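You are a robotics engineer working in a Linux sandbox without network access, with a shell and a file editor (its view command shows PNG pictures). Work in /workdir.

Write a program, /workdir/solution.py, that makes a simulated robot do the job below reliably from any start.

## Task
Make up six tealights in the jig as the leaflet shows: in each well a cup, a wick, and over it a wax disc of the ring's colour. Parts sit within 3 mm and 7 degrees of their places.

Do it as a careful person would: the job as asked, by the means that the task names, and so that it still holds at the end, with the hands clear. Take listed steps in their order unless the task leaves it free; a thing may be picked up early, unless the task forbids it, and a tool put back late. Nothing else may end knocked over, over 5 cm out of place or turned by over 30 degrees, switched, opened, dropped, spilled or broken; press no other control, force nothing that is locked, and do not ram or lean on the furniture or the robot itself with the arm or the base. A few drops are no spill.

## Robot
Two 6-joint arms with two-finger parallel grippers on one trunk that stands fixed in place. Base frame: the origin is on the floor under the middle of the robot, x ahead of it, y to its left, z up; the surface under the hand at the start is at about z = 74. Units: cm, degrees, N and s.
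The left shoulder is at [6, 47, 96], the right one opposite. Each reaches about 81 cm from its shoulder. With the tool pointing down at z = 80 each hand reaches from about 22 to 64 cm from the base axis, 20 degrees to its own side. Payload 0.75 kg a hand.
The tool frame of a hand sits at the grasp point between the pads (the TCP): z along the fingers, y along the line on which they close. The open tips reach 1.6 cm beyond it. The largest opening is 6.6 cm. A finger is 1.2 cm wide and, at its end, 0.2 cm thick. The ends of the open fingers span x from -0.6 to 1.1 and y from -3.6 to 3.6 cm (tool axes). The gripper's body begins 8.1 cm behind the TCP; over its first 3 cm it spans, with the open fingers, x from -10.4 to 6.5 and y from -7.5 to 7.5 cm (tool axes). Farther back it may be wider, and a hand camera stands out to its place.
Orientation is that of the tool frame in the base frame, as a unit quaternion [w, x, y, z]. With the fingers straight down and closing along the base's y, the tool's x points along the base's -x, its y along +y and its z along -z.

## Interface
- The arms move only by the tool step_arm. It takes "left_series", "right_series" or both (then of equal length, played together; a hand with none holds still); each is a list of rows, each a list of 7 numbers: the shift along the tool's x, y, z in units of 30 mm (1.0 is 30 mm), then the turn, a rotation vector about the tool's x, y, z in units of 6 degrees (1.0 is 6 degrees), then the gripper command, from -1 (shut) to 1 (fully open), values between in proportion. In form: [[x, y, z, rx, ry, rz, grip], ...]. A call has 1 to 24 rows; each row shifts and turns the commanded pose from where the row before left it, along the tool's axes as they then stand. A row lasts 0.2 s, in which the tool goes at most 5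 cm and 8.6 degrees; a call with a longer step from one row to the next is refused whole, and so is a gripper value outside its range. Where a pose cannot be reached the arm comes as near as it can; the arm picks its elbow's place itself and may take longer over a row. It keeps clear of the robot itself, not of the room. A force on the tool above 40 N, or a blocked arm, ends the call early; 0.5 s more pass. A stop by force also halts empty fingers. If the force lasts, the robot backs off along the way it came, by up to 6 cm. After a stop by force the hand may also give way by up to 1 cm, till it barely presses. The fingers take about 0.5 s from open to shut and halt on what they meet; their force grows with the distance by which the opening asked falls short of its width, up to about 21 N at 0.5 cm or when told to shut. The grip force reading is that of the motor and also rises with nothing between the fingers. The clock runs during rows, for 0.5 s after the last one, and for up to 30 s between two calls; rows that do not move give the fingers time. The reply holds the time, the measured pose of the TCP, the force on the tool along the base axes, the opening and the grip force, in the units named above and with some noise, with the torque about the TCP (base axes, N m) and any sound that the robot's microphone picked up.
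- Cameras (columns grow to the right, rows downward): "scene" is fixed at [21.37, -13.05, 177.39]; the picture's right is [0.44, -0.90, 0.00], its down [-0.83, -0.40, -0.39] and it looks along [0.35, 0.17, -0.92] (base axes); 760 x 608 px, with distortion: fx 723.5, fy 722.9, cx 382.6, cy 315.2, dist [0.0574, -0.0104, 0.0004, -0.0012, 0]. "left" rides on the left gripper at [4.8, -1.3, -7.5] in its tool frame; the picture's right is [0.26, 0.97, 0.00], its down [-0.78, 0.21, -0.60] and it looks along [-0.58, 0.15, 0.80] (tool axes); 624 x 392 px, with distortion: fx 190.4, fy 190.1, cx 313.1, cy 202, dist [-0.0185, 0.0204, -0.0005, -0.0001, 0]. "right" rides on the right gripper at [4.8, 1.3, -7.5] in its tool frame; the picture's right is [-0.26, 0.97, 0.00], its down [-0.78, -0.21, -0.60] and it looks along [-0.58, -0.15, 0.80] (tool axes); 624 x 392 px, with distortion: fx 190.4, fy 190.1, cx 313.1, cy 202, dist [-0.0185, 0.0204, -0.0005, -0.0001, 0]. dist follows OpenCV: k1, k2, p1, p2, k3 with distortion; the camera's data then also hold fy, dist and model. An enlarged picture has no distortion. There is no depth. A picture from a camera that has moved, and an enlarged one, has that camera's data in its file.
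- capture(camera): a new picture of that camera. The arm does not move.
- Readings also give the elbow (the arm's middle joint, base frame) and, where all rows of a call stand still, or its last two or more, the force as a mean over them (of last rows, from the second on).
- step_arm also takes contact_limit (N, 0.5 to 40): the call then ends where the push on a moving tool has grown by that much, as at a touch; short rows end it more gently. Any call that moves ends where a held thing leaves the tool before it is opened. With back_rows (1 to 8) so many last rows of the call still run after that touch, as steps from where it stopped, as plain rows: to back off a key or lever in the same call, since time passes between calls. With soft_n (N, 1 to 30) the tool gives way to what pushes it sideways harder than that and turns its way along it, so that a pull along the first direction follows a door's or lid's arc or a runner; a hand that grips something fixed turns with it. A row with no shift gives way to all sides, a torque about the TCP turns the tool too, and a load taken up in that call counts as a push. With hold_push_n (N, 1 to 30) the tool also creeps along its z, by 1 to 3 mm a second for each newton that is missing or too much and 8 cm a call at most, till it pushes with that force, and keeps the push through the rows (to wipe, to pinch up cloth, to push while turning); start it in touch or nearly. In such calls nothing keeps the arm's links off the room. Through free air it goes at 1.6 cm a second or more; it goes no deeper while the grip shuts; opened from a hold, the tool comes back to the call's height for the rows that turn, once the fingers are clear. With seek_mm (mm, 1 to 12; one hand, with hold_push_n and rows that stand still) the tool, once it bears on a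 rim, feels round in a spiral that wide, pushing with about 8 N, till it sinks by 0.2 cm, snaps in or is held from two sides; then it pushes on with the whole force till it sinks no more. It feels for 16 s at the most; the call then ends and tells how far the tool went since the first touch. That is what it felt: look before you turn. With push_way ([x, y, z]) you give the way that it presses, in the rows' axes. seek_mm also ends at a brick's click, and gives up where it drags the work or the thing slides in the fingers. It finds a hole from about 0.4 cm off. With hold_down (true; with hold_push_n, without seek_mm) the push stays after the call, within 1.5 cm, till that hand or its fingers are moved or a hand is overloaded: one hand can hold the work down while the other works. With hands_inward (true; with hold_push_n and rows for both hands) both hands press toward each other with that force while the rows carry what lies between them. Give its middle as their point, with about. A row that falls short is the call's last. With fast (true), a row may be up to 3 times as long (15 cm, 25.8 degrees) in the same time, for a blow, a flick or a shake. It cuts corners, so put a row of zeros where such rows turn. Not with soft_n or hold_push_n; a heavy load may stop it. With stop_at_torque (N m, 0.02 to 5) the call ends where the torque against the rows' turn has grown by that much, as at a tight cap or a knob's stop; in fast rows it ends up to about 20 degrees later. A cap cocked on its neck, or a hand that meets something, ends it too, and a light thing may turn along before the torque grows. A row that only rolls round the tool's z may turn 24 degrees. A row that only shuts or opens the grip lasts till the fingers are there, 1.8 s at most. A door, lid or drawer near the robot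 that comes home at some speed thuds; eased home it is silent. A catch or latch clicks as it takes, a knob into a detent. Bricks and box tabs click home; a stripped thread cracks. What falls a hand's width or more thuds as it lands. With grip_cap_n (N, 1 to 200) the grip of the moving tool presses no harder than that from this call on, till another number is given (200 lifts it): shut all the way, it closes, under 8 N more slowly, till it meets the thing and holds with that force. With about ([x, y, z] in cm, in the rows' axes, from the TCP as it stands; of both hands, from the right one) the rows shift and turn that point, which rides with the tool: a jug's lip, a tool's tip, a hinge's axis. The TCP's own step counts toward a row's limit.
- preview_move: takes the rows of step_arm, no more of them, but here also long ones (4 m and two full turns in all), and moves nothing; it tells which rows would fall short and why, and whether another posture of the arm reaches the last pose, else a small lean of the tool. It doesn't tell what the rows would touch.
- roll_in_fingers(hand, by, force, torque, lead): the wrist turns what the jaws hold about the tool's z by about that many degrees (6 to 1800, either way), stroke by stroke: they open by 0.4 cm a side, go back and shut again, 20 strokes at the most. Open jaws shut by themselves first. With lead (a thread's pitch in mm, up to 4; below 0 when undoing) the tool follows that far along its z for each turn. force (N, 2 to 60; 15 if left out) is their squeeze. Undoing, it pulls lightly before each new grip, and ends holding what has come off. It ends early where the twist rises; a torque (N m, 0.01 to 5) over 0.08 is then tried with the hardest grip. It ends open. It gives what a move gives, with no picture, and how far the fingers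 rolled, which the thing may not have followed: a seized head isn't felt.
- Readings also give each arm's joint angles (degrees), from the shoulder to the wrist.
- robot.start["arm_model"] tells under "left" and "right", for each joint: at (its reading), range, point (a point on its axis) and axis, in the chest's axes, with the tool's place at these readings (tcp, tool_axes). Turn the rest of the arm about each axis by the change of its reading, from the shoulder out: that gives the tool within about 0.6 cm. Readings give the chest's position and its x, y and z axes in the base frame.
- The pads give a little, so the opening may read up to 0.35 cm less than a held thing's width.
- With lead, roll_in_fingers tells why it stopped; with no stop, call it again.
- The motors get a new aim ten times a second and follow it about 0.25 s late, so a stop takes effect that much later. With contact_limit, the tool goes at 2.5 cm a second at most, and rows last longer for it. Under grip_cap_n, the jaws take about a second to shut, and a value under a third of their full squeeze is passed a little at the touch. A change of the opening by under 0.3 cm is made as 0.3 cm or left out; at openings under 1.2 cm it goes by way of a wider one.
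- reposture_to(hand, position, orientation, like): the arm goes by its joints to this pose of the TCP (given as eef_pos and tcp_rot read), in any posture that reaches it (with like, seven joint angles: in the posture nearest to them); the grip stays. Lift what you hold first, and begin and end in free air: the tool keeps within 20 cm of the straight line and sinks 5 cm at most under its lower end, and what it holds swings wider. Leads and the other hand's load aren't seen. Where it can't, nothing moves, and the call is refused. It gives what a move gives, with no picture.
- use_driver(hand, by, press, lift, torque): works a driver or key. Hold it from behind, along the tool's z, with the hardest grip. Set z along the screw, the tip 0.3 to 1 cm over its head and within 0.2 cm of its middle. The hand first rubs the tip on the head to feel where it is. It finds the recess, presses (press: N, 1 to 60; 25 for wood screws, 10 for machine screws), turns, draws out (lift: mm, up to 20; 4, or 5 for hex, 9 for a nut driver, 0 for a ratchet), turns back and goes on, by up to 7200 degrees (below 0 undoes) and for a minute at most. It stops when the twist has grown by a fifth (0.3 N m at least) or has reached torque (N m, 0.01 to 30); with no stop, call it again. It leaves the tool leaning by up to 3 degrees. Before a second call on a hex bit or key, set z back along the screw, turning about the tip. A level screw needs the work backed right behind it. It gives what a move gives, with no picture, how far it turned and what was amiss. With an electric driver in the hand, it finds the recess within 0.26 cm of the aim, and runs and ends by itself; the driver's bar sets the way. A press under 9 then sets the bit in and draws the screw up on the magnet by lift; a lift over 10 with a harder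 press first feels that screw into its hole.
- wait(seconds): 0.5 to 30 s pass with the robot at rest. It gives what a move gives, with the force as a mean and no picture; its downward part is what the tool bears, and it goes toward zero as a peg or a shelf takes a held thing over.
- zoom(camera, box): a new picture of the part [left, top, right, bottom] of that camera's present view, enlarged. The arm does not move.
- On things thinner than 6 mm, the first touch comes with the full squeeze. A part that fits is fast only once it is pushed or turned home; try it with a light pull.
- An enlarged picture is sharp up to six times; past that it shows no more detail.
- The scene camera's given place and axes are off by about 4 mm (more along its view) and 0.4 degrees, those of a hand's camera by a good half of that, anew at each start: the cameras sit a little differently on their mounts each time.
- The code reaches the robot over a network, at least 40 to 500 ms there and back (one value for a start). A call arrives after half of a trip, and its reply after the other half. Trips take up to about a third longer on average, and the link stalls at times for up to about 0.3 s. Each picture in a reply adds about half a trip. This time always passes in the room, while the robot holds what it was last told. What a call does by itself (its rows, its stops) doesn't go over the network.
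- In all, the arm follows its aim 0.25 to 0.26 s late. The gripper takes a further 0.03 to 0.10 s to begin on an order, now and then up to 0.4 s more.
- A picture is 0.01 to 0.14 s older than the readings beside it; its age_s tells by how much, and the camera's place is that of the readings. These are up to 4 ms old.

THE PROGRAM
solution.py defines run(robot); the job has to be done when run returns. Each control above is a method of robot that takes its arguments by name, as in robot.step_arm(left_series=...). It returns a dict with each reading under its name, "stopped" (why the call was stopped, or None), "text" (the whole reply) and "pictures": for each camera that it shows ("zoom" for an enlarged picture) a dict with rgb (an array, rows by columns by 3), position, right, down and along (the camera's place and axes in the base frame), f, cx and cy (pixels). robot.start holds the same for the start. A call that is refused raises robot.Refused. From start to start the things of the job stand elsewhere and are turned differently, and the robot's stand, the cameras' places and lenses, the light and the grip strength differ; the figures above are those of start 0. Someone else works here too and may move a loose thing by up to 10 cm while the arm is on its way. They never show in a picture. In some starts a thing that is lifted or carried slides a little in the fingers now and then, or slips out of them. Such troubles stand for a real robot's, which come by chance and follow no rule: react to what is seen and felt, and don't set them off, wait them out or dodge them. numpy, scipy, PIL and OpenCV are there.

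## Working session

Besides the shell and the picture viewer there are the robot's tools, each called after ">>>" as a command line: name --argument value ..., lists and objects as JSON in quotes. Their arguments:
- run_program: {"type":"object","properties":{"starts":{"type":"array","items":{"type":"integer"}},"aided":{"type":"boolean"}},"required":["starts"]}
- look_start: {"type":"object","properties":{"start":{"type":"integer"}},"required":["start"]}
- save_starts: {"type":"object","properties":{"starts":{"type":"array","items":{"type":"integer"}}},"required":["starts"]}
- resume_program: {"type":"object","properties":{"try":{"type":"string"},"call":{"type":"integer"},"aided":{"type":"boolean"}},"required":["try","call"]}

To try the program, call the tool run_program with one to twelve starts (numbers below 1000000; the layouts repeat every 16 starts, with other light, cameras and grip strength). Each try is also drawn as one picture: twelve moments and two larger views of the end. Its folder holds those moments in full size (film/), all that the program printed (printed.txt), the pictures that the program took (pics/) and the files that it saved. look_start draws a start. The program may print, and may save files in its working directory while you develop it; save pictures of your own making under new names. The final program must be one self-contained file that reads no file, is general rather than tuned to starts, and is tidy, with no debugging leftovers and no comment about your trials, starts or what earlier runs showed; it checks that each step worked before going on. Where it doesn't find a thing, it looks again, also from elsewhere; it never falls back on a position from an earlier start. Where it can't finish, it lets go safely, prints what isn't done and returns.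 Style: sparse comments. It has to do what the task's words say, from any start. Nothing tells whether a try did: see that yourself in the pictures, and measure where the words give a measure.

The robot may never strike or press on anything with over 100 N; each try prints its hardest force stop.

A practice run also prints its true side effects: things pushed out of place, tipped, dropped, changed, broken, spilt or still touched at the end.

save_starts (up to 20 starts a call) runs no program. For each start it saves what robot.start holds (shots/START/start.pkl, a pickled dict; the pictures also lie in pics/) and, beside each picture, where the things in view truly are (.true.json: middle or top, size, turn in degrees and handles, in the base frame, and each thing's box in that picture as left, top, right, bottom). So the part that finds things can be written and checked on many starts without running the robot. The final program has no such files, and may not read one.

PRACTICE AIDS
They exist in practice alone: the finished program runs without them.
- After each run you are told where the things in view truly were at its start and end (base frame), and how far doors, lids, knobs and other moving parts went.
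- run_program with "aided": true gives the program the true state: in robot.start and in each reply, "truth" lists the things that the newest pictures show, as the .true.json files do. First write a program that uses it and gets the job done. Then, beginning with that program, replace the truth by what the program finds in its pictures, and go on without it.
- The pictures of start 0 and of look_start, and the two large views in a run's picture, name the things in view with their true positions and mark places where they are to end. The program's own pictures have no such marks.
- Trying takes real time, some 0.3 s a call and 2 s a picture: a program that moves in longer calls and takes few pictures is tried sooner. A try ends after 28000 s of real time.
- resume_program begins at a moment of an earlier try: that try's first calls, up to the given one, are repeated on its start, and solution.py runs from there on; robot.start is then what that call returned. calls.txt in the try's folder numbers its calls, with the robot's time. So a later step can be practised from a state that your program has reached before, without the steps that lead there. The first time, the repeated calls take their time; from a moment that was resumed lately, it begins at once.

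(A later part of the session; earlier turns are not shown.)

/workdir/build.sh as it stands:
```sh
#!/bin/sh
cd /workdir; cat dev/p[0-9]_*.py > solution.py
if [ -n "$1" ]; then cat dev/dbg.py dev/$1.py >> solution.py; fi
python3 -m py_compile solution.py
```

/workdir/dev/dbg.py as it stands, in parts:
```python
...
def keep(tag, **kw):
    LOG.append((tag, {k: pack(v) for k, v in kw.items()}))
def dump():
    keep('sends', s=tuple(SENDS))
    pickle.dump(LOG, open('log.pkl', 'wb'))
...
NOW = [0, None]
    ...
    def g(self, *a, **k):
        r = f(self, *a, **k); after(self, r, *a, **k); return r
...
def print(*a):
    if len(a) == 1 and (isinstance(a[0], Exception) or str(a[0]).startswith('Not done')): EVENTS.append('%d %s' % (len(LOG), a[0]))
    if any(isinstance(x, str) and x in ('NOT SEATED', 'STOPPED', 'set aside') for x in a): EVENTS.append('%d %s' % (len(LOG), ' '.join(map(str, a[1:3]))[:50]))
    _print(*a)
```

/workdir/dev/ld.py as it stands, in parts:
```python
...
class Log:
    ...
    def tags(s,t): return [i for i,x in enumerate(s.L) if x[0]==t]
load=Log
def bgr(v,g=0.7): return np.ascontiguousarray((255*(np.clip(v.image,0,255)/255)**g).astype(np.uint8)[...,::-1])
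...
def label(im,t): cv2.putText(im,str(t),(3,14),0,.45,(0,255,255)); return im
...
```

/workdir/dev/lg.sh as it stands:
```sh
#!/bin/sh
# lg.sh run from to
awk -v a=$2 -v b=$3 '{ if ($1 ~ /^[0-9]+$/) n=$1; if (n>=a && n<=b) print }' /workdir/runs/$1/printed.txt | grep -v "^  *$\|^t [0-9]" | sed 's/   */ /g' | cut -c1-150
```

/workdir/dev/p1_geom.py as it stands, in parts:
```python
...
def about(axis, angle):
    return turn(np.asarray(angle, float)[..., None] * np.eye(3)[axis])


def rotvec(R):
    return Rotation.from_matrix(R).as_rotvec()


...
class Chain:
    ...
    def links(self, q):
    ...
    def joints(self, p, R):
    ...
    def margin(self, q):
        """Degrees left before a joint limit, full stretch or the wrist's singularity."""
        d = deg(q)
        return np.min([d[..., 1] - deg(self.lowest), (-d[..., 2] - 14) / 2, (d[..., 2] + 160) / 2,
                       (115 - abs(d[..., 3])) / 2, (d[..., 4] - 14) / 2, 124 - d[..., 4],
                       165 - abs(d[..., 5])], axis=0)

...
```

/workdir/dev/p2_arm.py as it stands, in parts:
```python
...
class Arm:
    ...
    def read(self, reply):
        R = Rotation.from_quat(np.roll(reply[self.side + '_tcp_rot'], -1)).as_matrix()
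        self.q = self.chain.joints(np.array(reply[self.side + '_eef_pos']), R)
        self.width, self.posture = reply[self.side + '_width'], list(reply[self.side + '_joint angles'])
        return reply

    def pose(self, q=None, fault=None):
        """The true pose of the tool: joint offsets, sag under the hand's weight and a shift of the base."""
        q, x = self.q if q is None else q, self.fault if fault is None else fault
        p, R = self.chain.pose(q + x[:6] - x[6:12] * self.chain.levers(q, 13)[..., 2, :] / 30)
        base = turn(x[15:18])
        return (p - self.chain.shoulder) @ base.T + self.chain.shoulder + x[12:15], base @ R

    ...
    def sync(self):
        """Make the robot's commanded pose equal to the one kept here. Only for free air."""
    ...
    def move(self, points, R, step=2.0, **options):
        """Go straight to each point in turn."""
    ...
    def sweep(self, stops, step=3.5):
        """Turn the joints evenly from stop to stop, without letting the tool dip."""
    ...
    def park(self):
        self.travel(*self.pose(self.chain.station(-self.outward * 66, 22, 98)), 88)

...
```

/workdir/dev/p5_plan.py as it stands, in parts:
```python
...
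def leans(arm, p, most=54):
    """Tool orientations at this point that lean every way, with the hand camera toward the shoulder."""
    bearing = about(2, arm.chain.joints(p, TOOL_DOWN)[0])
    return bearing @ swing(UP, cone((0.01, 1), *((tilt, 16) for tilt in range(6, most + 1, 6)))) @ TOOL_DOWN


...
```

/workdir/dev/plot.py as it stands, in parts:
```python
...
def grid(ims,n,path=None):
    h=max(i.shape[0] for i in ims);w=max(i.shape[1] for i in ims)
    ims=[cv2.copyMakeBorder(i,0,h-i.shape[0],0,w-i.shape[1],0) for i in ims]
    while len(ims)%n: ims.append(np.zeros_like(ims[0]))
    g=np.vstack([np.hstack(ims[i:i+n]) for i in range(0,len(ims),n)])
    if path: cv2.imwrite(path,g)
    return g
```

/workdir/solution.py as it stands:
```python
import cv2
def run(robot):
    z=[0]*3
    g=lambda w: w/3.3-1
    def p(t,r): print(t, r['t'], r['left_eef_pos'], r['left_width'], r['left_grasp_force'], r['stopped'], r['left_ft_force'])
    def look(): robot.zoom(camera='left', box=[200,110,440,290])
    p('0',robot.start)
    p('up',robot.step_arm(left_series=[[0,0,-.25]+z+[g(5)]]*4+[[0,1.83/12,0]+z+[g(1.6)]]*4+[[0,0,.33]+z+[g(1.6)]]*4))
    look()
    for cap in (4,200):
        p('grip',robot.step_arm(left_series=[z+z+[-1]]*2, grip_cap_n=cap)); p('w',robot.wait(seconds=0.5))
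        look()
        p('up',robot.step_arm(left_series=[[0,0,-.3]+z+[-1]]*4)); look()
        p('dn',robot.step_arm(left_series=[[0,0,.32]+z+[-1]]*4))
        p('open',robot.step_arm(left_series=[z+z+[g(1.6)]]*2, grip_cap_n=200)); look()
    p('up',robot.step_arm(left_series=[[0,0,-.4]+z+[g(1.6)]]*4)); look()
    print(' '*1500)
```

```bash
cd /workdir && sh dev/lg.sh 024_start3 34 58; cat > /tmp/a.py <<'E'
exec(open('/workdir/dev/ld.py').read())
L=load('024_start3')
S=L.L[L.tags('sends')[0]][1]['s']
for s in S:
    if 214<=s[0]<=216 or 435<=s[0]<=437: print(s[0],s[1],s[2],deg(s[3]).round(1),deg(s[5]-s[3]),s[7])
ims=[label(cv2.resize(bgr(L[i]['v']),(390,245)),i) for i in range(34,44) if L.L[i][0]=='look']
grid(ims,4,'/tmp/a.png')
E
python3 /tmp/a.py | cut -c1-200 | head -24; sh dev/lg.sh 024_start3 425 440
```

```text
 35 167 cal left 1 [-59. 38. -54. 0. 67. 0.] rms mm 0.00 deg 0.00
 38 187 cal left 2 [-77. 19. -29. 35. 90. 67.] rms mm 0.02 deg 0.01
 40 202 cal left 3 [ -75. 22. -32. 29. 87. -110.] rms mm 0.06 deg 0.02
 41 215 cal left 4 [-45. 23. -34. -28. 86. 106.] rms mm 0.10 deg 0.05
 42 219 cal left 5 [-68. 53. -90. 32. 29. 55.] rms mm 0.16 deg 0.05
 43 230 cal left 6 [-52. 53. -91. -29. 27. -62.] rms mm 0.16 deg 0.06
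the hand camera does not find the jig
 49 249 cal left 1 [-60. 39. -56. 1. 65. -3.] rms mm 0.00 deg 0.00
 51 262 cal left 2 [-70. 54. -96. 51. 23. -55.] rms mm 0.02 deg 0.01
 52 271 cal left 3 [-42. 19. -30. -34. 89. 108.] rms mm 0.01 deg 0.01
 53 276 cal left 4 [-77. 18. -28. 35. 91. 67.] rms mm 0.09 deg 0.04
 54 286 cal left 5 [ -75. 22. -33. 29. 87. -110.] rms mm 0.13 deg 0.04
 55 291 cal left 6 [-42. 20. -31. -34. 89. -71.] rms mm 0.14 deg 0.05
 56 295 cal left 7 [-52. 53. -91. -29. 27. -62.] rms mm 0.14 deg 0.06
 57 305 cal left 8 [-66. 51. -83. 20. 36. 68.] rms mm 0.14 deg 0.06
 58 310 cal left 9 [-44. 38. -62. -33. 63. 117.] rms mm 0.13 deg 0.06
214 left 6 [-60.   16.1 -22.8   2.   75.1 -12.5] [-0.01  0.22  0.74  0.06  0.67  0.01] [4.3, -6.1, -0.9]
216 left 43 [  37.6   76.7 -119.8    1.1   44.6   11.1] [0. 0. 0. 0. 0. 0.] [-3.0, -2.1, -2.8]
216 left 6 [  37.6   80.2 -118.     1.    50.    11.2] [ 0.14 -0.04  0.58  0.1   0.48 -0.49] [0.3, -1.0, -6.0]
216 left 21 [ -66.   103.2 -118.3   -0.    74.9    0. ] [ 0.19  0.48 -0.19 -0.17 -0.08 -0.01] [2.8, -5.9, -0.1]
435 left 4 [-35.3  33.3 -65.2 -26.2  85.  -40.2] [ 4.46 22.85 -3.99 -9.49  5.55  5.95] [-8.7, 5.1, -2.2]
437 left 2 [-35.3  33.3 -65.2 -26.2  85.  -40.2] [ 4.63 22.61 -3.86 -9.81  5.57  5.94] [-8.2, 3.9, -0.4]
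437 left 10 [-35.3  28.1 -65.4 -26.3  79.4 -38. ] [ 3.38 23.19 -4.79 -9.67  5.44  6.12] [-6.8, 6.1, -0.4]
437 left 2 [-32.   28.2 -71.8 -34.5  84.8 -31.9] [ 2.45 22.52 -5.36 -9.1   6.12  6.17] [2.7, -1.3, 3.3]
437 left 2 [-29.5  28.2 -77.1 -40.8  79.  -25.7] [-0.71  9.28 -6.95 -3.92  6.16  7.63] [3.4, -0.5, 2.3]
437 left 2 [-27.9  21.8 -67.4 -44.7  85.1 -18.1] [-2.4   6.19 -8.67 -9.97  5.84  6.13] [-12.9, 14.6, 27.7]
437 left 2 [-29.7  28.5 -77.7 -58.1  89.2  -8.8] [0. 0. 0. 0. 0. 0.] [-7.5, 4.8, 3.1]
437 left 6 [-29.7  32.  -78.9 -58.2  90.5 -10.9] [-0.21  0.09  1.06  0.26 -0.09 -0.36] [9.2, -4.3, -6.4]
437 left 23 [ -66.   103.2 -118.3   -0.    74.9    0. ] [-0.12 -0.17  0.17  0.23 -0.13 -0.52] [3.6, -7.1, 3.0]
 425 1659 held [-1.69 -0.01 1.19] beta 105 d [-0.02 -0.01 -0. ] 0.2 deg s0.51 w 0.09
 426 1679 settle False [ 0.52 -2.18 60.07] (0.3, 0.08, 4)
 428 1688 ident <wick [33.98 14.33 74.49] t40@42 s0.51> hover 0.01
 429 1688 set aside
 430 1696 ident <wick [33.68 14.33 74.72] t103@15 s0.64> hover -0.07
 431 1696 grasp left tilt 36 beta 68 [ 1.31 -0. 2.16] q [-36. 30. -69. -27. 75. -40.] room [0.]
 432 1701 ident <wick [33.67 14.42 74.78] t103@11 s0.68> hover 0.00
 433 1701 grasp left tilt 36 beta 68 [ 1.31 -0. 2.16] q [-36. 29. -67. -25. 77. -38.] room [-0.]
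 434 1703 ident <wick [33.61 14.41 74.74] t98@11 s0.70> hover 0.01
 435 1703 grasp left tilt 38 beta 60 [ 1.64 -0. 2.62] q [-35. 27. -64. -26. 80. -38.] room [0.02]
 436 1706 ident <wick [33.61 14.42 74.79] t98@12 s0.72> hover 0.06
 437 1706 grasp left tilt 38 beta 60 [ 1.64 -0. 2.62] q [-35. 28. -65. -26. 79. -38.] room [0.05]
 437 1716 STOPPED stopped in row 3 (left hand): the force on the tool passed its limit at 56 N (the readings are from after the stop); the commanded p
stopped in row 3 (left hand): the force on the tool passed its limit at 56 N (the readings are from after the stop); the commanded pose is now the mea
```

View /tmp/a.png

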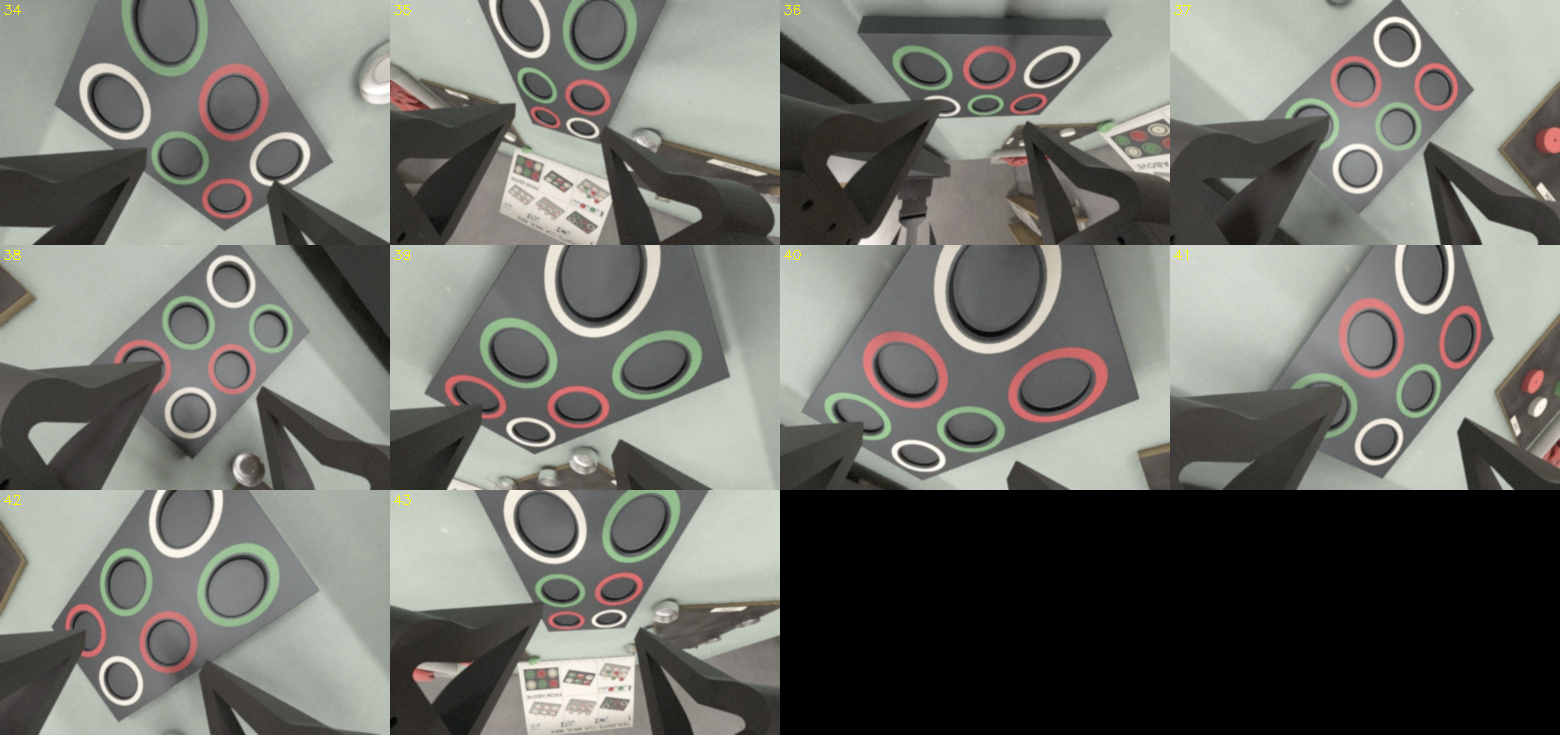

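```bash
cd /workdir && cat > /tmp/a.py <<'E'
exec(open('/workdir/dev/ld.py').read())
L=load('024_start3')
for i in L.tags('survey')[:2]: print(i,L[i]['loose'])
S=L.L[L.tags('sends')[0]][1]['s']
for s in S:
    if 420<=s[0]<=430: print(s[0],s[1],s[2],deg(s[3]).round(1),deg(s[5]-s[3]),s[7])
E
python3 /tmp/a.py | cut -c1-900 | head -44; sh dev/lg.sh 024_start3 405 426
```

```text
21 [<cup [50.32 13.09 75.  ] t3@143 s0.75>, <cup [55.98 31.86 74.97] t2@-143 s0.70>, <cup [46.07 30.64 74.99] t3@-115 s0.68>, <cup [41.95 11.92 74.64] t21@-115 s0.76>, <cup [66.96 27.63 74.96] t2@-157 s0.65>, <cup [62.23 12.35 74.68] t22@-90 s0.73>, <wick [ 66.13 -39.46  74.9 ] t0@154 s0.75>, <wick [ 59.78 -28.97  74.91] t0@153 s0.71>, <wick [60.39 33.88 74.91] t0@-129 s0.70>, <wick [ 68.4  -28.76  74.91] t1@164 s0.66>, <wick [60.81 12.47 75.09] t104@174 s0.73>, <wick [66.03 35.14 74.72] t101@88 s0.71>, <rdisc [ 49.24 -21.38  75.13] t8@-175 s0.93>, <cdisc [ 48.91 -28.41  75.07] t6@173 s0.91>, <cdisc [ 58.35 -20.2   75.11] t7@-161 s0.90>, <rdisc [ 63.22 -34.56  75.1 ] t7@162 s0.90>, <gdisc [ 55.77 -31.38  75.32] t15@174 s0.93>, <gdisc [ 67.08 -17.95  74.79] t28@93 s0.84>]
119 [<cup [50.32 13.1  74.99] t3@136 s0.77>, <cup [47.31 27.9  74.96] t2@-141 s0.67>, <cup [66.95 27.62 74.97] t2@-157 s0.65>, <cup [62.23 12.35 74.68] t22@-90 s0.72>, <wick [ 66.13 -39.47  74.9 ] t0@151 s0.76>, <wick [60.39 33.88 74.9 ] t0@-93 s0.71>, <wick [25.95 59.2  74.58] t52@90 s0.78>, <wick [ 59.79 -28.97  74.91] t0@155 s0.70>, <wick [ 68.4  -28.75  74.91] t1@164 s0.66>, <wick [60.81 12.47 75.09] t104@174 s0.72>, <rdisc [ 49.24 -21.37  75.11] t7@-175 s0.93>, <cdisc [ 48.92 -28.39  75.07] t6@175 s0.91>, <cdisc [ 58.37 -20.2   75.14] t8@-162 s0.90>, <rdisc [ 63.22 -34.56  75.11] t7@162 s0.90>, <gdisc [ 55.77 -31.38  75.32] t15@175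 s0.93>, <gdisc [ 67.08 -17.95  74.78] t28@93 s0.83>]
420 left 28 [-25.6  19.7 -32.9  -2.9  39.2   4.1] [-0.03 -0.36  0.37 -0.05  0.37  0.05] [-8.5, 4.4, 1.8]
422 left 19 [-28.4  17.7 -34.4 -12.8  33.6 -74.6] [-0.08 -0.26 -0.63 -0.2  -0.28  0.24] [-3.1, 1.1, 2.5]
424 left 2 [-28.4  17.7 -34.4 -12.8  33.6 -74.6] [-0.09 -0.29 -0.78 -0.72 -0.49  0.44] [5.6, -2.2, 1.0]
424 left 11 [-28.6  12.9 -35.  -12.9  28.1 -73.9] [-0.12  0.19 -0.03  0.36  0.16 -0.33] [-17.5, 10.3, 3.9]
424 left 2 [-28.8  12.1 -34.3 -12.5  27.4 -74.2] [-0.03  0.08  0.12  0.08  0.35 -0.08] [-16.8, 8.2, 5.7]
424 left 2 [-28.7  12.  -34.  -12.4  27.7 -74.3] [ 0.03  0.1  -0.05  0.37 -0.13 -0.35] [-17.0, 8.2, 4.7]
424 left 2 [-28.8  12.  -34.1 -12.1  27.6 -74.6] [ 0.07 -0.    0.2   0.22  0.19 -0.2 ] [-14.7, 8.9, 6.0]
424 left 2 [-28.8  12.  -34.  -11.9  27.8 -74.8] [-0.21 -0.06  0.37 -0.15  0.34  0.2 ] [11.4, -5.6, -0.9]
424 left 2 [-28.8  11.9 -33.6 -12.   28.1 -74.6] [-0.18  0.03  0.05 -0.32 -0.05  0.14] [-19.3, 9.4, 6.0]
424 left 2 [-29.   11.9 -33.6 -12.3  28.1 -74.5] [ 0.23 -0.31  0.32  0.02  0.15 -0.02] [-18.2, 7.8, 4.5]
424 left 11 [-28.7  17.8 -34.5 -11.   33.4 -76.1] [-0.11  0.16  0.08  0.25  0.21 -0.49] [-2.5, 1.2, -5.5]
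426 left 51 [ -70.2   51.1 -105.5   66.    47.9   47.3] [ 0.05  3.88  0.31 -0.15  0.03  0.13] [-1.3, -2.0, 2.0]
426 left 8 [ -70.2   44.6 -104.8   70.8   45.7   40. ] [ 0.03 10.41 -0.49 -4.38  2.    6.62] [-1.2, 1.4, 3.8]
426 left 2 [ -68.8   45.8 -105.3   66.4   43.    46.6] [-0.04  9.21 -0.28 -4.91  2.48  7.16] [1.4, -5.7, -2.6]
426 left 2 [ -68.8   44.6 -102.6   62.2   45.5   53.8] [ 0.06 10.39 -3.02 -0.67  0.07  0.51] [0.3, 0.2, 1.3]
426 left 2 [ -68.8   44.5 -102.4   61.5   45.5   54.3] [-0.03 10.36 -3.19 -0.1   0.11  0.09] [0.2, 1.1, 1.2]
426 left 2 [ -68.8   44.5 -102.3   61.4   45.6   54.4] [ 0.01 10.42 -3.29  0.01 -0.01 -0.01] [-0.2, 1.2, 0.1]
426 left 2 [ -68.8   54.9 -105.6   61.4   45.6   54.4] [ 0.02  0.02 -0.08  0.09 -0.07  0.02] [-0.5, 1.3, 0.7]
426 left 8 [ -70.2   57.  -104.6   61.1   51.    55. ] [-0.31 28.4  -2.53 -2.45  3.05  4.64] [0.8, 0.1, -6.5]
426 left 5 [-72.2  51.9 -95.1  57.6  54.4  58.7] [-0.39 27.99 -3.4  -0.58  2.85  2.89] [-1.4, 10.0, -2.7]
427 left 6 [ -70.3   62.2 -114.    64.    49.1   50.3] [ 0.01 28.99 -2.53 -3.37  3.07  5.7 ] [2.3, -8.5, 0.8]
429 left 28 [-43.1  48.9 -80.9   1.2  62.2   2.7] [  5.82  24.27  -2.29 -11.21   3.94   9.21] [-3.5, 2.8, -1.3]
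 419 1599 survey [34.83 -1.11 76.2 ] -1.13 [0, 1, 6] [0, 1, 6]
 421 1638 ident <wick [68.87 11.76 74.72] t99@-119 s0.67> hover -0.01
 422 1638 grasp left tilt 39 beta 105 [-1.41 -0. 1.19] q [-28. 12. -33. -15. 29. -72.] room [-0.32]
 423 1644 ident <wick [68.87 11.76 74.73] t100@-118 s0.63> hover 0.00
 424 1644 grasp left tilt 39 beta 105 [-1.41 -0. 1.19] q [-29. 12. -33. -13. 29. -74.] room [-0.33]
 424 1655 settle False [-0.76 -2.68 0.91] (0.1, 0.06, 5)
 425 1659 held [-1.69 -0.01 1.19] beta 105 d [-0.02 -0.01 -0. ] 0.2 deg s0.51 w 0.09
 426 1679 settle False [ 0.52 -2.18 60.07] (0.3, 0.08, 4)
```

```bash
cd /workdir && awk '$2>1657 && $2<1690' runs/024_start3/calls.txt | tr '\n' ';'; ls runs/024_start3/film; python3 - <<'E'
import pickle
s=pickle.load(open('/workdir/shots/0/start.pkl','rb'))
print(s['arm_model']['left'])
E
```

```text
883 1659.2 s step_arm;884 1659.4 s zoom;885 1664.9 s step_arm;886 1669.7 s step_arm;887 1673.6 s step_arm;888 1675.0 s step_arm;889 1676.2 s step_arm;890 1677.1 s step_arm;891 1678.1 s step_arm;892 1679.0 s step_arm;893 1680.4 s step_arm;894 1683.3 s step_arm;895 1685.1 s step_arm;896 1685.4 s zoom;897 1687.5 s step_arm;898 1687.7 s zoom;00_0s.png
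01_80s.png
02_129s.png
03_267s.png
04_525s.png
05_720s.png
06_987s.png
07_1216s.png
08_1659s.png
09_2265s.png
10_2516s.png
11_2843s.png
{'at': [28.67, 6.69, 0.0, 90.61, -0.05, 83.5, 28.57], 'range': [[-175.0, 175.0], [-104.0, 70.0], [0.0, 0.0], [2.0, 178.0], [-175.0, 175.0], [-105.0, 126.0], [-175.0, 175.0]], 'point': [[6.0, 47.0, -4.81], [6.0, 47.0, 0.0], [6.0, 47.0, 0.0], [14.26, 42.49, 29.1], [31.66, 32.97, 26.56], [40.36, 28.21, 25.29], [40.24, 28.29, 14.82]], 'axis': [[0.0, 0.0, -1.0], [0.4798, 0.8774, 0.0], [0.0, 0.0, 0.0], [0.4798, 0.8774, 0.0], [-0.8703, 0.4759, 0.1271], [0.4799, 0.8773, 0.0009], [0.0118, -0.0075, 0.9999]], 'slides': [False, False, False, False, False, False, False], 'tcp': [40.14, 28.36, 5.32], 'tool_axes': [[-0.9999, 0.0011, 0.011], [0.0012, 1.0, 0.0075], [-0.011, 0.0075, -0.9999]]}
```

View /workdir/runs/024_start3/film.png

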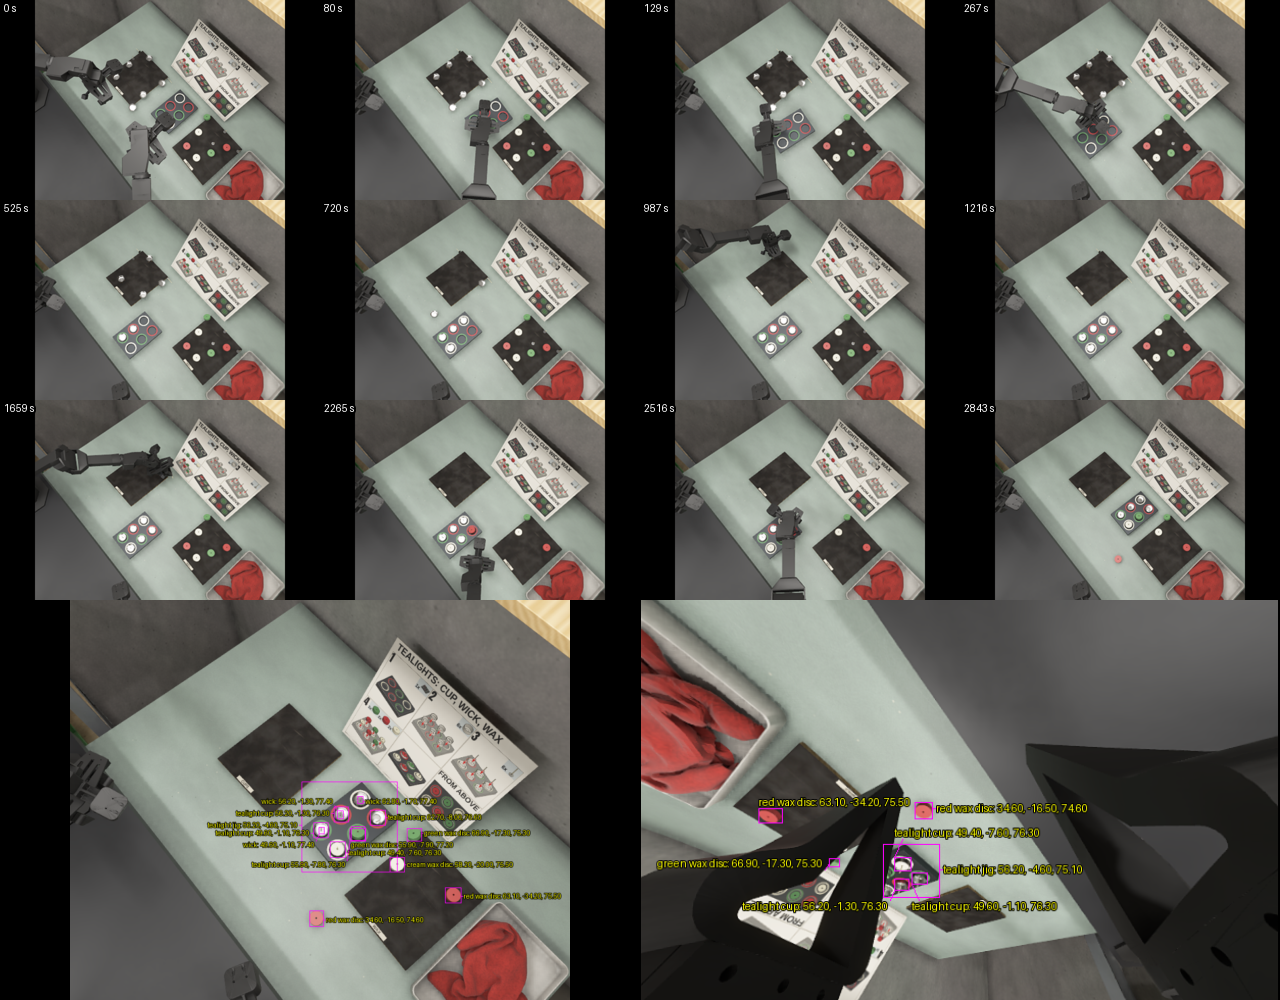

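```bash
cd /workdir && cat > dev/e16.py <<'E'
def run(robot):
    job=Job(robot)
    for arm in job.arms: arm.sync(); arm.park()
    arm=job.arms[0]; arm.opening=0
    q0=rad([-70.2,58,-105.5,66,47.9,47.3])
    arm.sweep([q0]); print(deg(arm.q-q0), arm.pose()[0])
    def pv(q):
        p,R=arm.sent; there,turned=arm.chain.pose(q)
        r=robot.preview_move(left_series=[[*(R.T@(there-p))/3,*deg(rotvec(R.T@turned))/6,-1]])
        print(deg(q).round(), there, 'wrist', arm.chain.links(q)[1], r['text'][:400]); return r
    r=pv(rad([-70.2,44.6,-104.8,70.8,45.7,40])); print({k:v for k,v in r.items() if k!='text'})
    pv(rad([-70.2,50,-104.8,70.8,45.7,40]))
    pv(rad([-70.2,44.6,-104.8,70.8,45.7,-40]))
    pv(rad([-70.2,44.6,-104.8,40,45.7,40]))
    pv(rad([-60.2,44.6,-104.8,70.8,45.7,40]))
    pv(rad([-50.2,44.6,-104.8,70.8,45.7,40]))
    arm.move(*arm.pose(rad([-70.2,47,-104.8,70.8,45.7,40])),learn=False)
    print(NOW[1]['text']); print(list(NOW[1]))
    print(' '*1500)
E
./build.sh e16
```

```text
(no output)
```

>>> run_program --starts '[3]'

```text
start 3: the program ran to its end; ended at 20 s after 13 calls; force stops 0; side effects: none; picture: runs/030_start3/film.png
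truly, at the start (base frame, cm): tealight jig middle [56.7, -4.0, 75.1], turned 180.0 degrees; tealight cup middle [45.8, 30.9, 75.6], turned -90.0 degrees; wick middle [65.8, 37.2, 74.4], turned -148.0 degrees; cream wax disc middle [58.2, -20.0, 75.5], turned 164.0 degrees; tealight cup middle [41.5, 12.0, 75.3], turned -83.0 degrees; wick middle [66.8, 10.8, 74.4], turned -146.0 degrees; red wax disc middle [49.0, -21.1, 75.5], turned -92.0 degrees; tealight cup middle [62.0, 12.4, 75.4], turned 71.0 degrees; wick middle [60.1, 34.2, 76.6], turned 172.0 degrees; green wax disc middle [55.5, -31.1, 75.5], turned -100.0 degrees; tealight cup middle [55.7, 32.2, 75.6], turned 10.0 degrees; wick middle [59.7, -28.6, 76.6], turned 174.0 degrees; red wax disc middle [63.1, -34.2, 75.5], turned -113.0 degrees; tealight cup middle [66.7, 28.0, 75.6], turned 53.0 degrees; wick middle [66.1, -39.1, 76.6], turned 109.0 degrees; green wax disc middle [66.9, -17.3, 75.3], turned 14.0 degrees
truly, at the end (base frame, cm): tealight jig middle [56.7, -4.0, 75.1], turned 180.0 degrees; tealight cup middle [45.8, 30.9, 75.6], turned -90.0 degrees; wick middle [65.8, 37.2, 74.4], turned -148.0 degrees; cream wax disc middle [58.2, -20.0, 75.5], turned 164.0 degrees; tealight cup middle [41.5, 12.0, 75.3], turned -83.0 degrees; wick middle [66.8, 10.8, 74.4], turned -146.0 degrees; red wax disc middle [49.0, -21.1, 75.5], turned -92.0 degrees; tealight cup middle [62.0, 12.4, 75.4], turned 71.0 degrees; wick middle [60.1, 34.2, 76.6], turned 172.0 degrees; green wax disc middle [55.5, -31.1, 75.5], turned -100.0 degrees; tealight cup middle [55.7, 32.2, 75.6], turned 10.0 degrees; wick middle [59.7, -28.6, 76.6], turned 174.0 degrees; red wax disc middle [63.1, -34.2, 75.5], turned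 -113.0 degrees; tealight cup middle [66.7, 28.0, 75.6], turned 53.0 degrees; wick middle [66.1, -39.1, 76.6], turned 109.0 degrees; green wax disc middle [66.9, -17.3, 75.3], turned 14.0 degrees
he arm can: row 4 (row 4: the arm would meet the robot's body; short by 1.6 cm and 0.0 degrees)
right_eef_pos: [14.82, -26.99, 97.88]
right_tcp_rot: [0.002, -0.545, 0.839, 0.003]
right_ft_force: [2.2, 4.4, -0.6]
right_torque: [-0.14, 0.03, -0.01]
right_width: 6.6
right_grasp_force: 0.1
right_joint angles: [66.1, -24.9, 0.0, 130.0, 0.1, 74.5, 0.0]
right_elbow: [3.09, -53.59, 125.7]
left joints allow a turn about the tool's z of: [130.0, -220.0]
chest position: [0.01, 0.0, 96.0]
chest axes: [[1.0, 0.0, 0.0], [0.0, 1.0, 0.0], [0.0, 0.0, 1.0]]
['stopped', 'text', 't', 'left_eef_pos', 'left_tcp_rot', 'left_ft_force', 'left_torque', 'left_width', 'left_grasp_force', 'left_joint angles', 'left_elbow', 'left hand out of reach, approached as far as the arm can', 'right_eef_pos', 'right_tcp_rot', 'right_ft_force', 'right_torque', 'right_width', 'right_grasp_force', 'right_joint angles', 'right_elbow', "left joints allow a turn about the tool's z of", 'chest position', 'chest axes', 'pictures']
```

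```bash
cd /workdir && cat runs/030*/printed.txt | grep -v "^ *$"
```

```text
[-0.13 -0.04 -0.1  -0.27  0.   -0.01] [32.51 12.98 85.76]
[ -70.   45. -105.   71.   46.   40.] [32.09 14.37 77.  ] wrist [18.43 12.48 91.44] left hand would fall short: row 1 (row 1: the arm would meet the robot's body; short by 7.3 cm and 6.0 degrees; no clear posture reaches the last pose from here; it does with the tool turned by [-5.0, 30.0, -1.0] degrees about the base axes)
{'stopped': None, 'left hand would fall short': "row 1 (row 1: the arm would meet the robot's body; short by 7.3 cm and 6.0 degrees; no clear posture reaches the last pose from here; it does with the tool turned by [-5.0, 30.0, -1.0] degrees about the base axes)", 'pictures': {}}
[ -70.   50. -105.   71.   46.   40.] [32.64 12.85 80.81] wrist [18.52 12.23 94.91] left hand would fall short: row 1 (row 1: the arm would meet the robot's body; short by 3.4 cm and 1.0 degrees; no clear posture reaches the last pose from here; it does with the tool turned by [-3.0, 15.0, -2.0] degrees about the base axes)
[ -70.   45. -105.   71.   46.  -40.] [32.09 14.37 77.  ] wrist [18.43 12.48 91.44] every row is in reach
[ -70.   45. -105.   40.   46.   40.] [26.2  18.01 73.89] wrist [18.43 12.48 91.44] left hand would fall short: row 1 (row 1: the arm would meet the robot's body; short by 11.7 cm and 25.0 degrees; no clear posture reaches the last pose from here; it does with the tool turned by [2.0, 28.0, 10.0] degrees about the base axes)
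[ -60.   45. -105.   71.   46.   40.] [37.36 19.4  77.  ] wrist [24.23 15.17 91.44] every row is in reach
[ -50.   45. -105.   71.   46.   40.] [41.68 25.26 77.  ] wrist [29.48 18.81 91.44] every row is in reach
t: 20.3
left_eef_pos: [32.56, 13.08, 83.98]
left_tcp_rot: [0.03, 0.917, 0.102, 0.384]
left_ft_force: [-0.3, -2.5, 3.2]
left_torque: [0.08, -0.09, 0.14]
left_width: 0.0
left_grasp_force: 24.8
left_joint angles: [70.2, 23.5, 0.0, 116.9, -67.5, 47.1, -45.3]
left_elbow: [11.9, 30.59, 121.1]
left hand out of reach, approached as far as the arm can: row 4 (row 4: the arm would meet the robot's body; short by 1.6 cm and 0.0 degrees)
right_eef_pos: [14.82, -26.99, 97.88]
right_tcp_rot: [0.002, -0.545, 0.839, 0.003]
right_ft_force: [2.2, 4.4, -0.6]
right_torque: [-0.14, 0.03, -0.01]
right_width: 6.6
right_grasp_force: 0.1
right_joint angles: [66.1, -24.9, 0.0, 130.0, 0.1, 74.5, 0.0]
right_elbow: [3.09, -53.59, 125.7]
left joints allow a turn about the tool's z of: [130.0, -220.0]
chest position: [0.01, 0.0, 96.0]
chest axes: [[1.0, 0.0, 0.0], [0.0, 1.0, 0.0], [0.0, 0.0, 1.0]]
['stopped', 'text', 't', 'left_eef_pos', 'left_tcp_rot', 'left_ft_force', 'left_torque', 'left_width', 'left_grasp_force', 'left_joint angles', 'left_elbow', 'left hand out of reach, approached as far as the arm can', 'right_eef_pos', 'right_tcp_rot', 'right_ft_force', 'right_torque', 'right_width', 'right_grasp_force', 'right_joint angles', 'right_elbow', "left joints allow a turn about the tool's z of", 'chest position', 'chest axes', 'pictures']
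```

```bash
cd /workdir
cat > dev/e16.py <<'E'
def run(robot):
    job=Job(robot)
    for arm in job.arms: arm.sync(); arm.park()
    arm=job.arms[0]; arm.opening=0
    arm.sweep([rad([-60.2,58,-105.5,0,47.9,0])])
    rng=np.random.default_rng(0); out=[]
    while len(out)<500:
        p=np.array([rng.uniform(20,38),rng.uniform(-5,40),rng.uniform(76,84)])
        Rs=leans(arm,p,60); R=Rs[rng.integers(len(Rs))]@about(2,rng.uniform(-2.7,2.7))
        q=arm.chain.joints(p,R)
        if arm.chain.margin(q)<1 or arm.chain.links(q)[1][0]>25: continue
        p0,R0=arm.sent
        r=robot.preview_move(left_series=[[*(R0.T@(p-p0))/3,*deg(rotvec(R0.T@R))/6,-1]])
        out.append((p,R,arm.chain.links(q)[1],r['text']))
    keep('probe',out=tuple(out)); dump()
    print(' '*1500)
E
./build.sh e16
```

```text
(no output)
```

>>> run_program --starts '[3]'

```text
start 3: the program ran to its end; ended at 143 s after 505 calls; force stops 0; side effects: none; picture: runs/031_start3/film.png
truly, at the start (base frame, cm): tealight jig middle [56.7, -4.0, 75.1], turned 180.0 degrees; tealight cup middle [45.8, 30.9, 75.6], turned -90.0 degrees; wick middle [65.8, 37.2, 74.4], turned -148.0 degrees; cream wax disc middle [58.2, -20.0, 75.5], turned 164.0 degrees; tealight cup middle [41.5, 12.0, 75.3], turned -83.0 degrees; wick middle [66.8, 10.8, 74.4], turned -146.0 degrees; red wax disc middle [49.0, -21.1, 75.5], turned -92.0 degrees; tealight cup middle [62.0, 12.4, 75.4], turned 71.0 degrees; wick middle [60.1, 34.2, 76.6], turned 172.0 degrees; green wax disc middle [55.5, -31.1, 75.5], turned -100.0 degrees; tealight cup middle [55.7, 32.2, 75.6], turned 10.0 degrees; wick middle [59.7, -28.6, 76.6], turned 174.0 degrees; red wax disc middle [63.1, -34.2,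 75.5], turned -113.0 degrees; tealight cup middle [66.7, 28.0, 75.6], turned 53.0 degrees; wick middle [66.1, -39.1, 76.6], turned 109.0 degrees; green wax disc middle [66.9, -17.3, 75.3], turned 14.0 degrees
truly, at the end (base frame, cm): tealight jig middle [56.7, -4.0, 75.1], turned 180.0 degrees; tealight cup middle [45.8, 30.9, 75.6], turned -90.0 degrees; wick middle [65.8, 37.2, 74.4], turned -148.0 degrees; cream wax disc middle [58.2, -20.0, 75.5], turned 164.0 degrees; tealight cup middle [41.5, 12.0, 75.3], turned -83.0 degrees; wick middle [66.8, 10.8, 74.4], turned -146.0 degrees; red wax disc middle [49.0, -21.1, 75.5], turned -92.0 degrees; tealight cup middle [62.0, 12.4, 75.4], turned 71.0 degrees; wick middle [60.1, 34.2, 76.6], turned 172.0 degrees; green wax disc middle [55.5, -31.1, 75.5], turned -100.0 degrees; tealight cup middle [55.7, 32.2, 75.6], turned 10.0 degrees; wick middle [59.7, -28.6, 76.6], turned 174.0 degrees; red wax disc middle [63.1, -34.2, 75.5], turned -113.0 degrees; tealight cup middle [66.7, 28.0, 75.6], turned 53.0 degrees; wick middle [66.1, -39.1, 76.6], turned 109.0 degrees; green wax disc middle [66.9, -17.3, 75.3], turned 14.0 degrees
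```

```bash
cd /workdir && cat > /tmp/a.py <<'E'
exec(open('/workdir/dev/ld.py').read())
L=load('031')
out=L.L[0][1]['out']
import collections,re
print(collections.Counter(re.sub(r'[-\d.]+','#',o[3])[:150] for o in out).most_common(8))
bad=np.array(['no clear posture' in o[3] and 'body' in o[3] for o in out]); ok=np.array(['every row' in o[3] for o in out])
p=np.array([o[0] for o in out]); R=np.array([o[1] for o in out]); w=np.array([o[2] for o in out])
print(bad.sum(),ok.sum())
pts=np.array([[-14,0,-13],[-10.4,0,-8],[0,7.5,-8],[0,-7.5,-8],[6.5,0,-8],[0,0,-20],[-6,0,-20],[6,0,-20]],float)
P=p[:,None]+pts@np.swapaxes(R,1,2)
best=[]
for X in np.arange(8,24,1.):
  for Z in np.arange(76,104,1.):
    hit=((P[...,0]<X)&(P[...,2]<Z)).any(1)
    best.append(((bad&~hit).sum()*10+(ok&hit).sum(),X,Z,(bad&~hit).sum(),(ok&hit).sum()))
print(sorted(best)[:8])
for k in np.flatnonzero(bad)[:25]: j=P[k,:,0].argmin(); print(p[k],w[k],j,P[k,j],P[k,0],re.findall(r'short by ([\d.]+)',out[k][3]))
E
python3 /tmp/a.py
```

```text
[('every row is in reach', 273), ("left hand would fall short: row # (row #: the arm would meet the robot's body; short by # cm and # degrees; no clear posture reaches the last pose fro", 202), ("left hand would fall short: row # (row #: the arm would meet the robot's body; short by # cm and # degrees; another posture of the arm reaches the las", 11), ('left hand would fall short: row # (row #: joint # at its end (# is at the shoulder); short by # cm and # degrees; another posture of the arm reaches t', 10), ('left hand would fall short: row # (row #: joint # at its end (# is at the shoulder); short by # cm and # degrees; no clear posture reaches the last po', 3), ("left hand would fall short: row # (row #: the arm can't take that pose from this posture; short by # cm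 and # degrees; no clear posture reaches the la", 1)]
202 273
[(np.int64(154), np.float64(19.0), np.float64(87.0), np.int64(5), np.int64(104)), (np.int64(157), np.float64(19.0), np.float64(88.0), np.int64(1), np.int64(147)), (np.int64(169), np.float64(20.0), np.float64(88.0), np.int64(0), np.int64(169)), (np.int64(170), np.float64(20.0), np.float64(87.0), np.int64(4), np.int64(130)), (np.int64(179), np.float64(19.0), np.float64(89.0), np.int64(1), np.int64(169)), (np.int64(193), np.float64(20.0), np.float64(89.0), np.int64(0), np.int64(193)), (np.int64(193), np.float64(21.0), np.float64(88.0), np.int64(0), np.int64(193)), (np.int64(197), np.float64(21.0), np.float64(87.0), np.int64(4), np.int64(157))]
[22.43 27.47 80.2 ] [16.28 15.61 95.04] 7 [10.76 15.48 92.69] [31.28 20.   95.4 ] ['4.8']
[20.94 13.2  77.59] [21.28 -1.63 90.95] 2 [14.58  9.69 85.8 ] [28.16 11.75 95.22] ['3.3']
[21.13 27.66 76.7 ] [17.13 26.55 96.24] 7 [11.57 28.58 95.24] [31.48 22.2  91.8 ] ['4.3']
[22.29 -1.69 76.56] [ 9.01  4.93 89.93] 0 [ 3.59  2.06 75.54] [ 3.59  2.06 75.54] ['12.9']
[20.72 27.02 80.55] [24.6  11.33 92.29] 0 [10.34 11.9  85.91] [10.34 11.9  85.91] ['2.5']
[22.29 27.68 78.24] [ 9.07 16.53 88.23] 0 [ 5.31 20.3  73.52] [ 5.31 20.3  73.52] ['6.5']
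[25.94 37.47 77.59] [16.   28.53 92.44] 7 [11.12 31.79 91.17] [30.81 24.02 90.26] ['12.0']
[24.  20.1 76.1] [21.12  5.54 89.46] 0 [15.53  3.01 75.08] [15.53  3.01 75.08] ['2.3']
[26.41 18.77 77.81] [23.85  2.82 89.55] 0 [14.71  3.7  76.89] [14.71  3.7  76.89] ['0.7']
[21.98 23.12 79.31] [ 8.87 20.51 94.15] 7 [ 8.68 26.43 95.07] [13.85  7.58 86.89] ['3.3']
[23.9  11.02 77.78] [15.79 10.46 96.03] 7 [10.31 10.08 93.61] [31.38 11.53 95.35] ['1.9']
[20.12  3.23 79.37] [22.81  0.06 98.9 ] 4 [15.93  5.54 88.5 ] [33.22 -6.53 89.27] ['0.7']
[22.14 14.21 80.99] [ 6.84 19.42 92.73] 6 [ 3.89 14.45 91.12] [ 5.33  5.99 84.85] ['1.5']
[25.69 11.95 79.95] [14.39 15.12 96.11] 0 [ 7.25  8.74 83.75] [ 7.25  8.74 83.75] ['1.8']
[20.17  8.17 79.21] [23.59 -1.21 96.5 ] 2 [15.13  7.17 88.89] [29.26 13.31 95.2 ] ['1.5']
[25.97  6.06 81.8 ] [14.26  5.34 97.96] 7 [11.5  10.38 96.22] [24.73 -6.17 96.43] ['0.4']
[23.29 30.19 78.17] [23.43 20.21 95.47] 3 [15.85 26.11 85.11] [23.51 11.57 82.43] ['0.4']
[22.23 33.16 78.07] [ 7.43 31.98 91.43] 6 [ 5.24 27.16 88.62] [ 7.53 21.13 80.17] ['10.4']
[25.32 21.8  78.85] [10.98 17.96 92.21] 6 [ 8.95 13.48 88.78] [11.3   8.85 79.51] ['3.2']
[25.28 15.55 76.37] [16.77 10.33 93.66] 0 [ 8.72  7.04 80.66] [ 8.72  7.04 80.66] ['1.9']
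[21.54 15.2  78.33] [ 7.02  8.11 90.07] 0 [ 3.08 11.34 75.28] [ 3.08 11.34 75.28] ['1.9']
[26.84 -4.41 82.62] [12.   -4.3  95.99] 7 [ 9.31  0.15 93.  ] [ 23.41 -14.74  98.33] ['4.1']
[20.89  6.99 76.53] [15.11  4.84 95.52] 3 [11.42  5.71 81.91] [18.31 -8.31 87.68] ['4.2']
[33.38  7.07 77.72] [17.5  10.03 89.46] 6 [13.89  7.91 85.16] [14.68  4.04 75.29] ['9.4']
[20.32  0.84 78.07] [14.42 -0.99 97.07] 0 [ 3.19  1.61 86.5 ] [ 3.19  1.61 86.5 ] ['8.0']
```

```bash
cd /workdir
sh dev/lg.sh 024_start3 240 420 | grep -v "jig d\|settle True\| grasp " | cut -c1-110 | head -70
```

```text
 240 976 ident <wick [60.43 33.9 74.85] t0@169 s0.76> hover -0.05
 242 989 held [ 0.09 -0.03 3.62] beta 0 d [ 0.08 -0.03 0.05] 0.1 deg s0.70 w 0.09
 245 996 held [ 0.09 -0.03 3.63] beta 1 d [-0. 0. 0.01] 0.0 deg s0.74 w 0.09
 248 1012 SEATED 1 <wick [28.41 2.36 75.64] t0@22 s0.55> off [0.05 0.01 0.09]
 250 1023 ident <wick [ 59.74 -29.04 74.9 ] t1@-132 s0.74> hover -0.00
 252 1026 ident <wick [ 59.77 -29.01 74.8 ] t0@-148 s0.77> hover -0.10
 253 1036 settle False [-0.53 -0.24 0.7 ] (0.1, 0.06, 5)
 254 1040 held [0.01 0.01 3.68] beta 1 d [0.01 0.01 0.01] 0.1 deg s0.76 w 0.12
 257 1046 held [0.01 0.01 3.67] beta 1 d [ 0.01 0. -0.01] 0.0 deg s0.86 w 0.12
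 258 1060 settle False [-0.2 -0.44 0.94] (0.04, 0.08)
 260 1068 SEATED 0 <wick [28.13 -4.32 75.63] t0@-26 s0.62> off [-0.02 -0.05 -0.02]
 262 1075 ident <wick [ 66.04 -39.52 74.9 ] t1@-154 s0.74> hover -0.01
 264 1078 ident <wick [ 66.05 -39.51 74.88] t1@-167 s0.75> hover -0.03
 266 1088 held [0.41 0.01 3.6 ] beta 8 d [-0.06 0.01 -0.02] 0.2 deg s0.68 w 0.09
 269 1096 held [0.4 0.02 3.6 ] beta 8 d [-0.01 0.01 -0. ] 0.1 deg s0.71 w 0.09
 272 1114 SEATED 2 <wick [34.8 -4.34 75.68] t0@-28 s0.58> off [ 0.01 -0.03 0.04]
 274 1127 ident <wick [66.07 35.12 74.72] t105@86 s0.68> hover -0.17
 276 1132 ident <wick [66.03 35.12 74.87] t110@86 s0.72> hover -0.27
 278 1143 ident <wick [66. 35.24 75. ] t106@87 s0.69> hover 0.07
 279 1154 settle False [-1.69 0.05 -1.09] (0.1, 0.06, 5)
the wick is not in the fingers as it was
no wick there
 302 1200 survey [34.82 -1.11 76.2 ] -1.14 [0, 3, 6] [0, 3, 6]
 304 1240 ident <wick [65.96 35.12 74.72] t106@86 s0.70> hover -0.21
 306 1246 ident <wick [65.9 35.21 74.93] t105@86 s0.69> hover 0.05
 308 1257 held [ 1.53 -0.04 1.71] beta 83 d [ 0. -0.04 0.04] 0.2 deg s0.58 w 0.12
 311 1286 ident <wick [32.76 14.48 73.94] t1@52 s0.79> hover -0.07
 312 1286 set aside
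 313 1294 ident <wick [32.83 14.5 73.94] t3@71 s0.71> hover -0.10
 315 1297 ident <wick [32.85 14.54 74.1 ] t1@121 s0.68> hover 0.09
the wick is not in the fingers as it was
 319 1326 ident <wick [32.72 15.11 74.02] t1@101 s0.59> hover 0.01
 320 1326 set aside
 323 1336 ident <wick [32.72 15.14 74. ] t3@73 s0.72> hover -0.04
 325 1338 ident <wick [32.73 15.14 74.02] t1@118 s0.67> hover 0.02
 327 1350 held [ 0.16 -0.03 3.67] beta 0 d [ 0.07 -0.03 0.05] 0.1 deg s0.72 w 0.09
 330 1354 held [ 0.17 -0.04 3.67] beta 0 d [ 0.01 -0.01 0.01] 0.0 deg s0.74 w 0.09
 331 1368 settle False [-1.17 0.88 -0.27] (0.04, 0.08)
 333 1376 SEATED 3 <wick [34.87 2.35 75.66] t3@-84 s0.54> off [-0.03 0.02 0.04]
 335 1389 ident <wick [ 68.38 -28.81 74.9 ] t1@-132 s0.68> hover -0.01
 337 1392 ident <wick [ 68.38 -28.8 74.87] t1@-128 s0.68> hover -0.03
 338 1402 settle False [-0.89 -0.74 -2.67] (0.1, 0.06, 5)
 339 1406 held [0.5 0.01 3.3 ] beta 14 d [0.03 0.01 0. ] 0.2 deg s0.66 w 0.14
 342 1412 held [0.5 0.01 3.3 ] beta 14 d [-0. -0.01 -0. ] 0.1 deg s0.53 w 0.12
 345 1428 SEATED 4 <wick [41.39 -4.52 75.7 ] t0@-64 s0.45> off [-0.01 -0.01 0.02]
 347 1441 ident <wick [67.11 12.21 74.72] t100@-90 s0.75> hover -0.00
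 349 1449 ident <wick [67.06 12.24 74.72] t102@-90 s0.67> hover 0.00
 351 1452 ident <wick [67.03 12.32 74.92] t100@-90 s0.67> hover 0.20
 352 1463 settle False [-1.16 0.36 -1.68] (0.1, 0.06, 5)
the wick is not in the fingers as it was
no wick there
 375 1503 survey [34.83 -1.11 76.2 ] -1.14 [0, 1, 6] [0, 1, 6]
no wick there
 397 1554 survey [34.83 -1.11 76.2 ] -1.14 [0, 1, 6] [0, 1, 6]
no wick there
 419 1599 survey [34.83 -1.11 76.2 ] -1.13 [0, 1, 6] [0, 1, 6]
```

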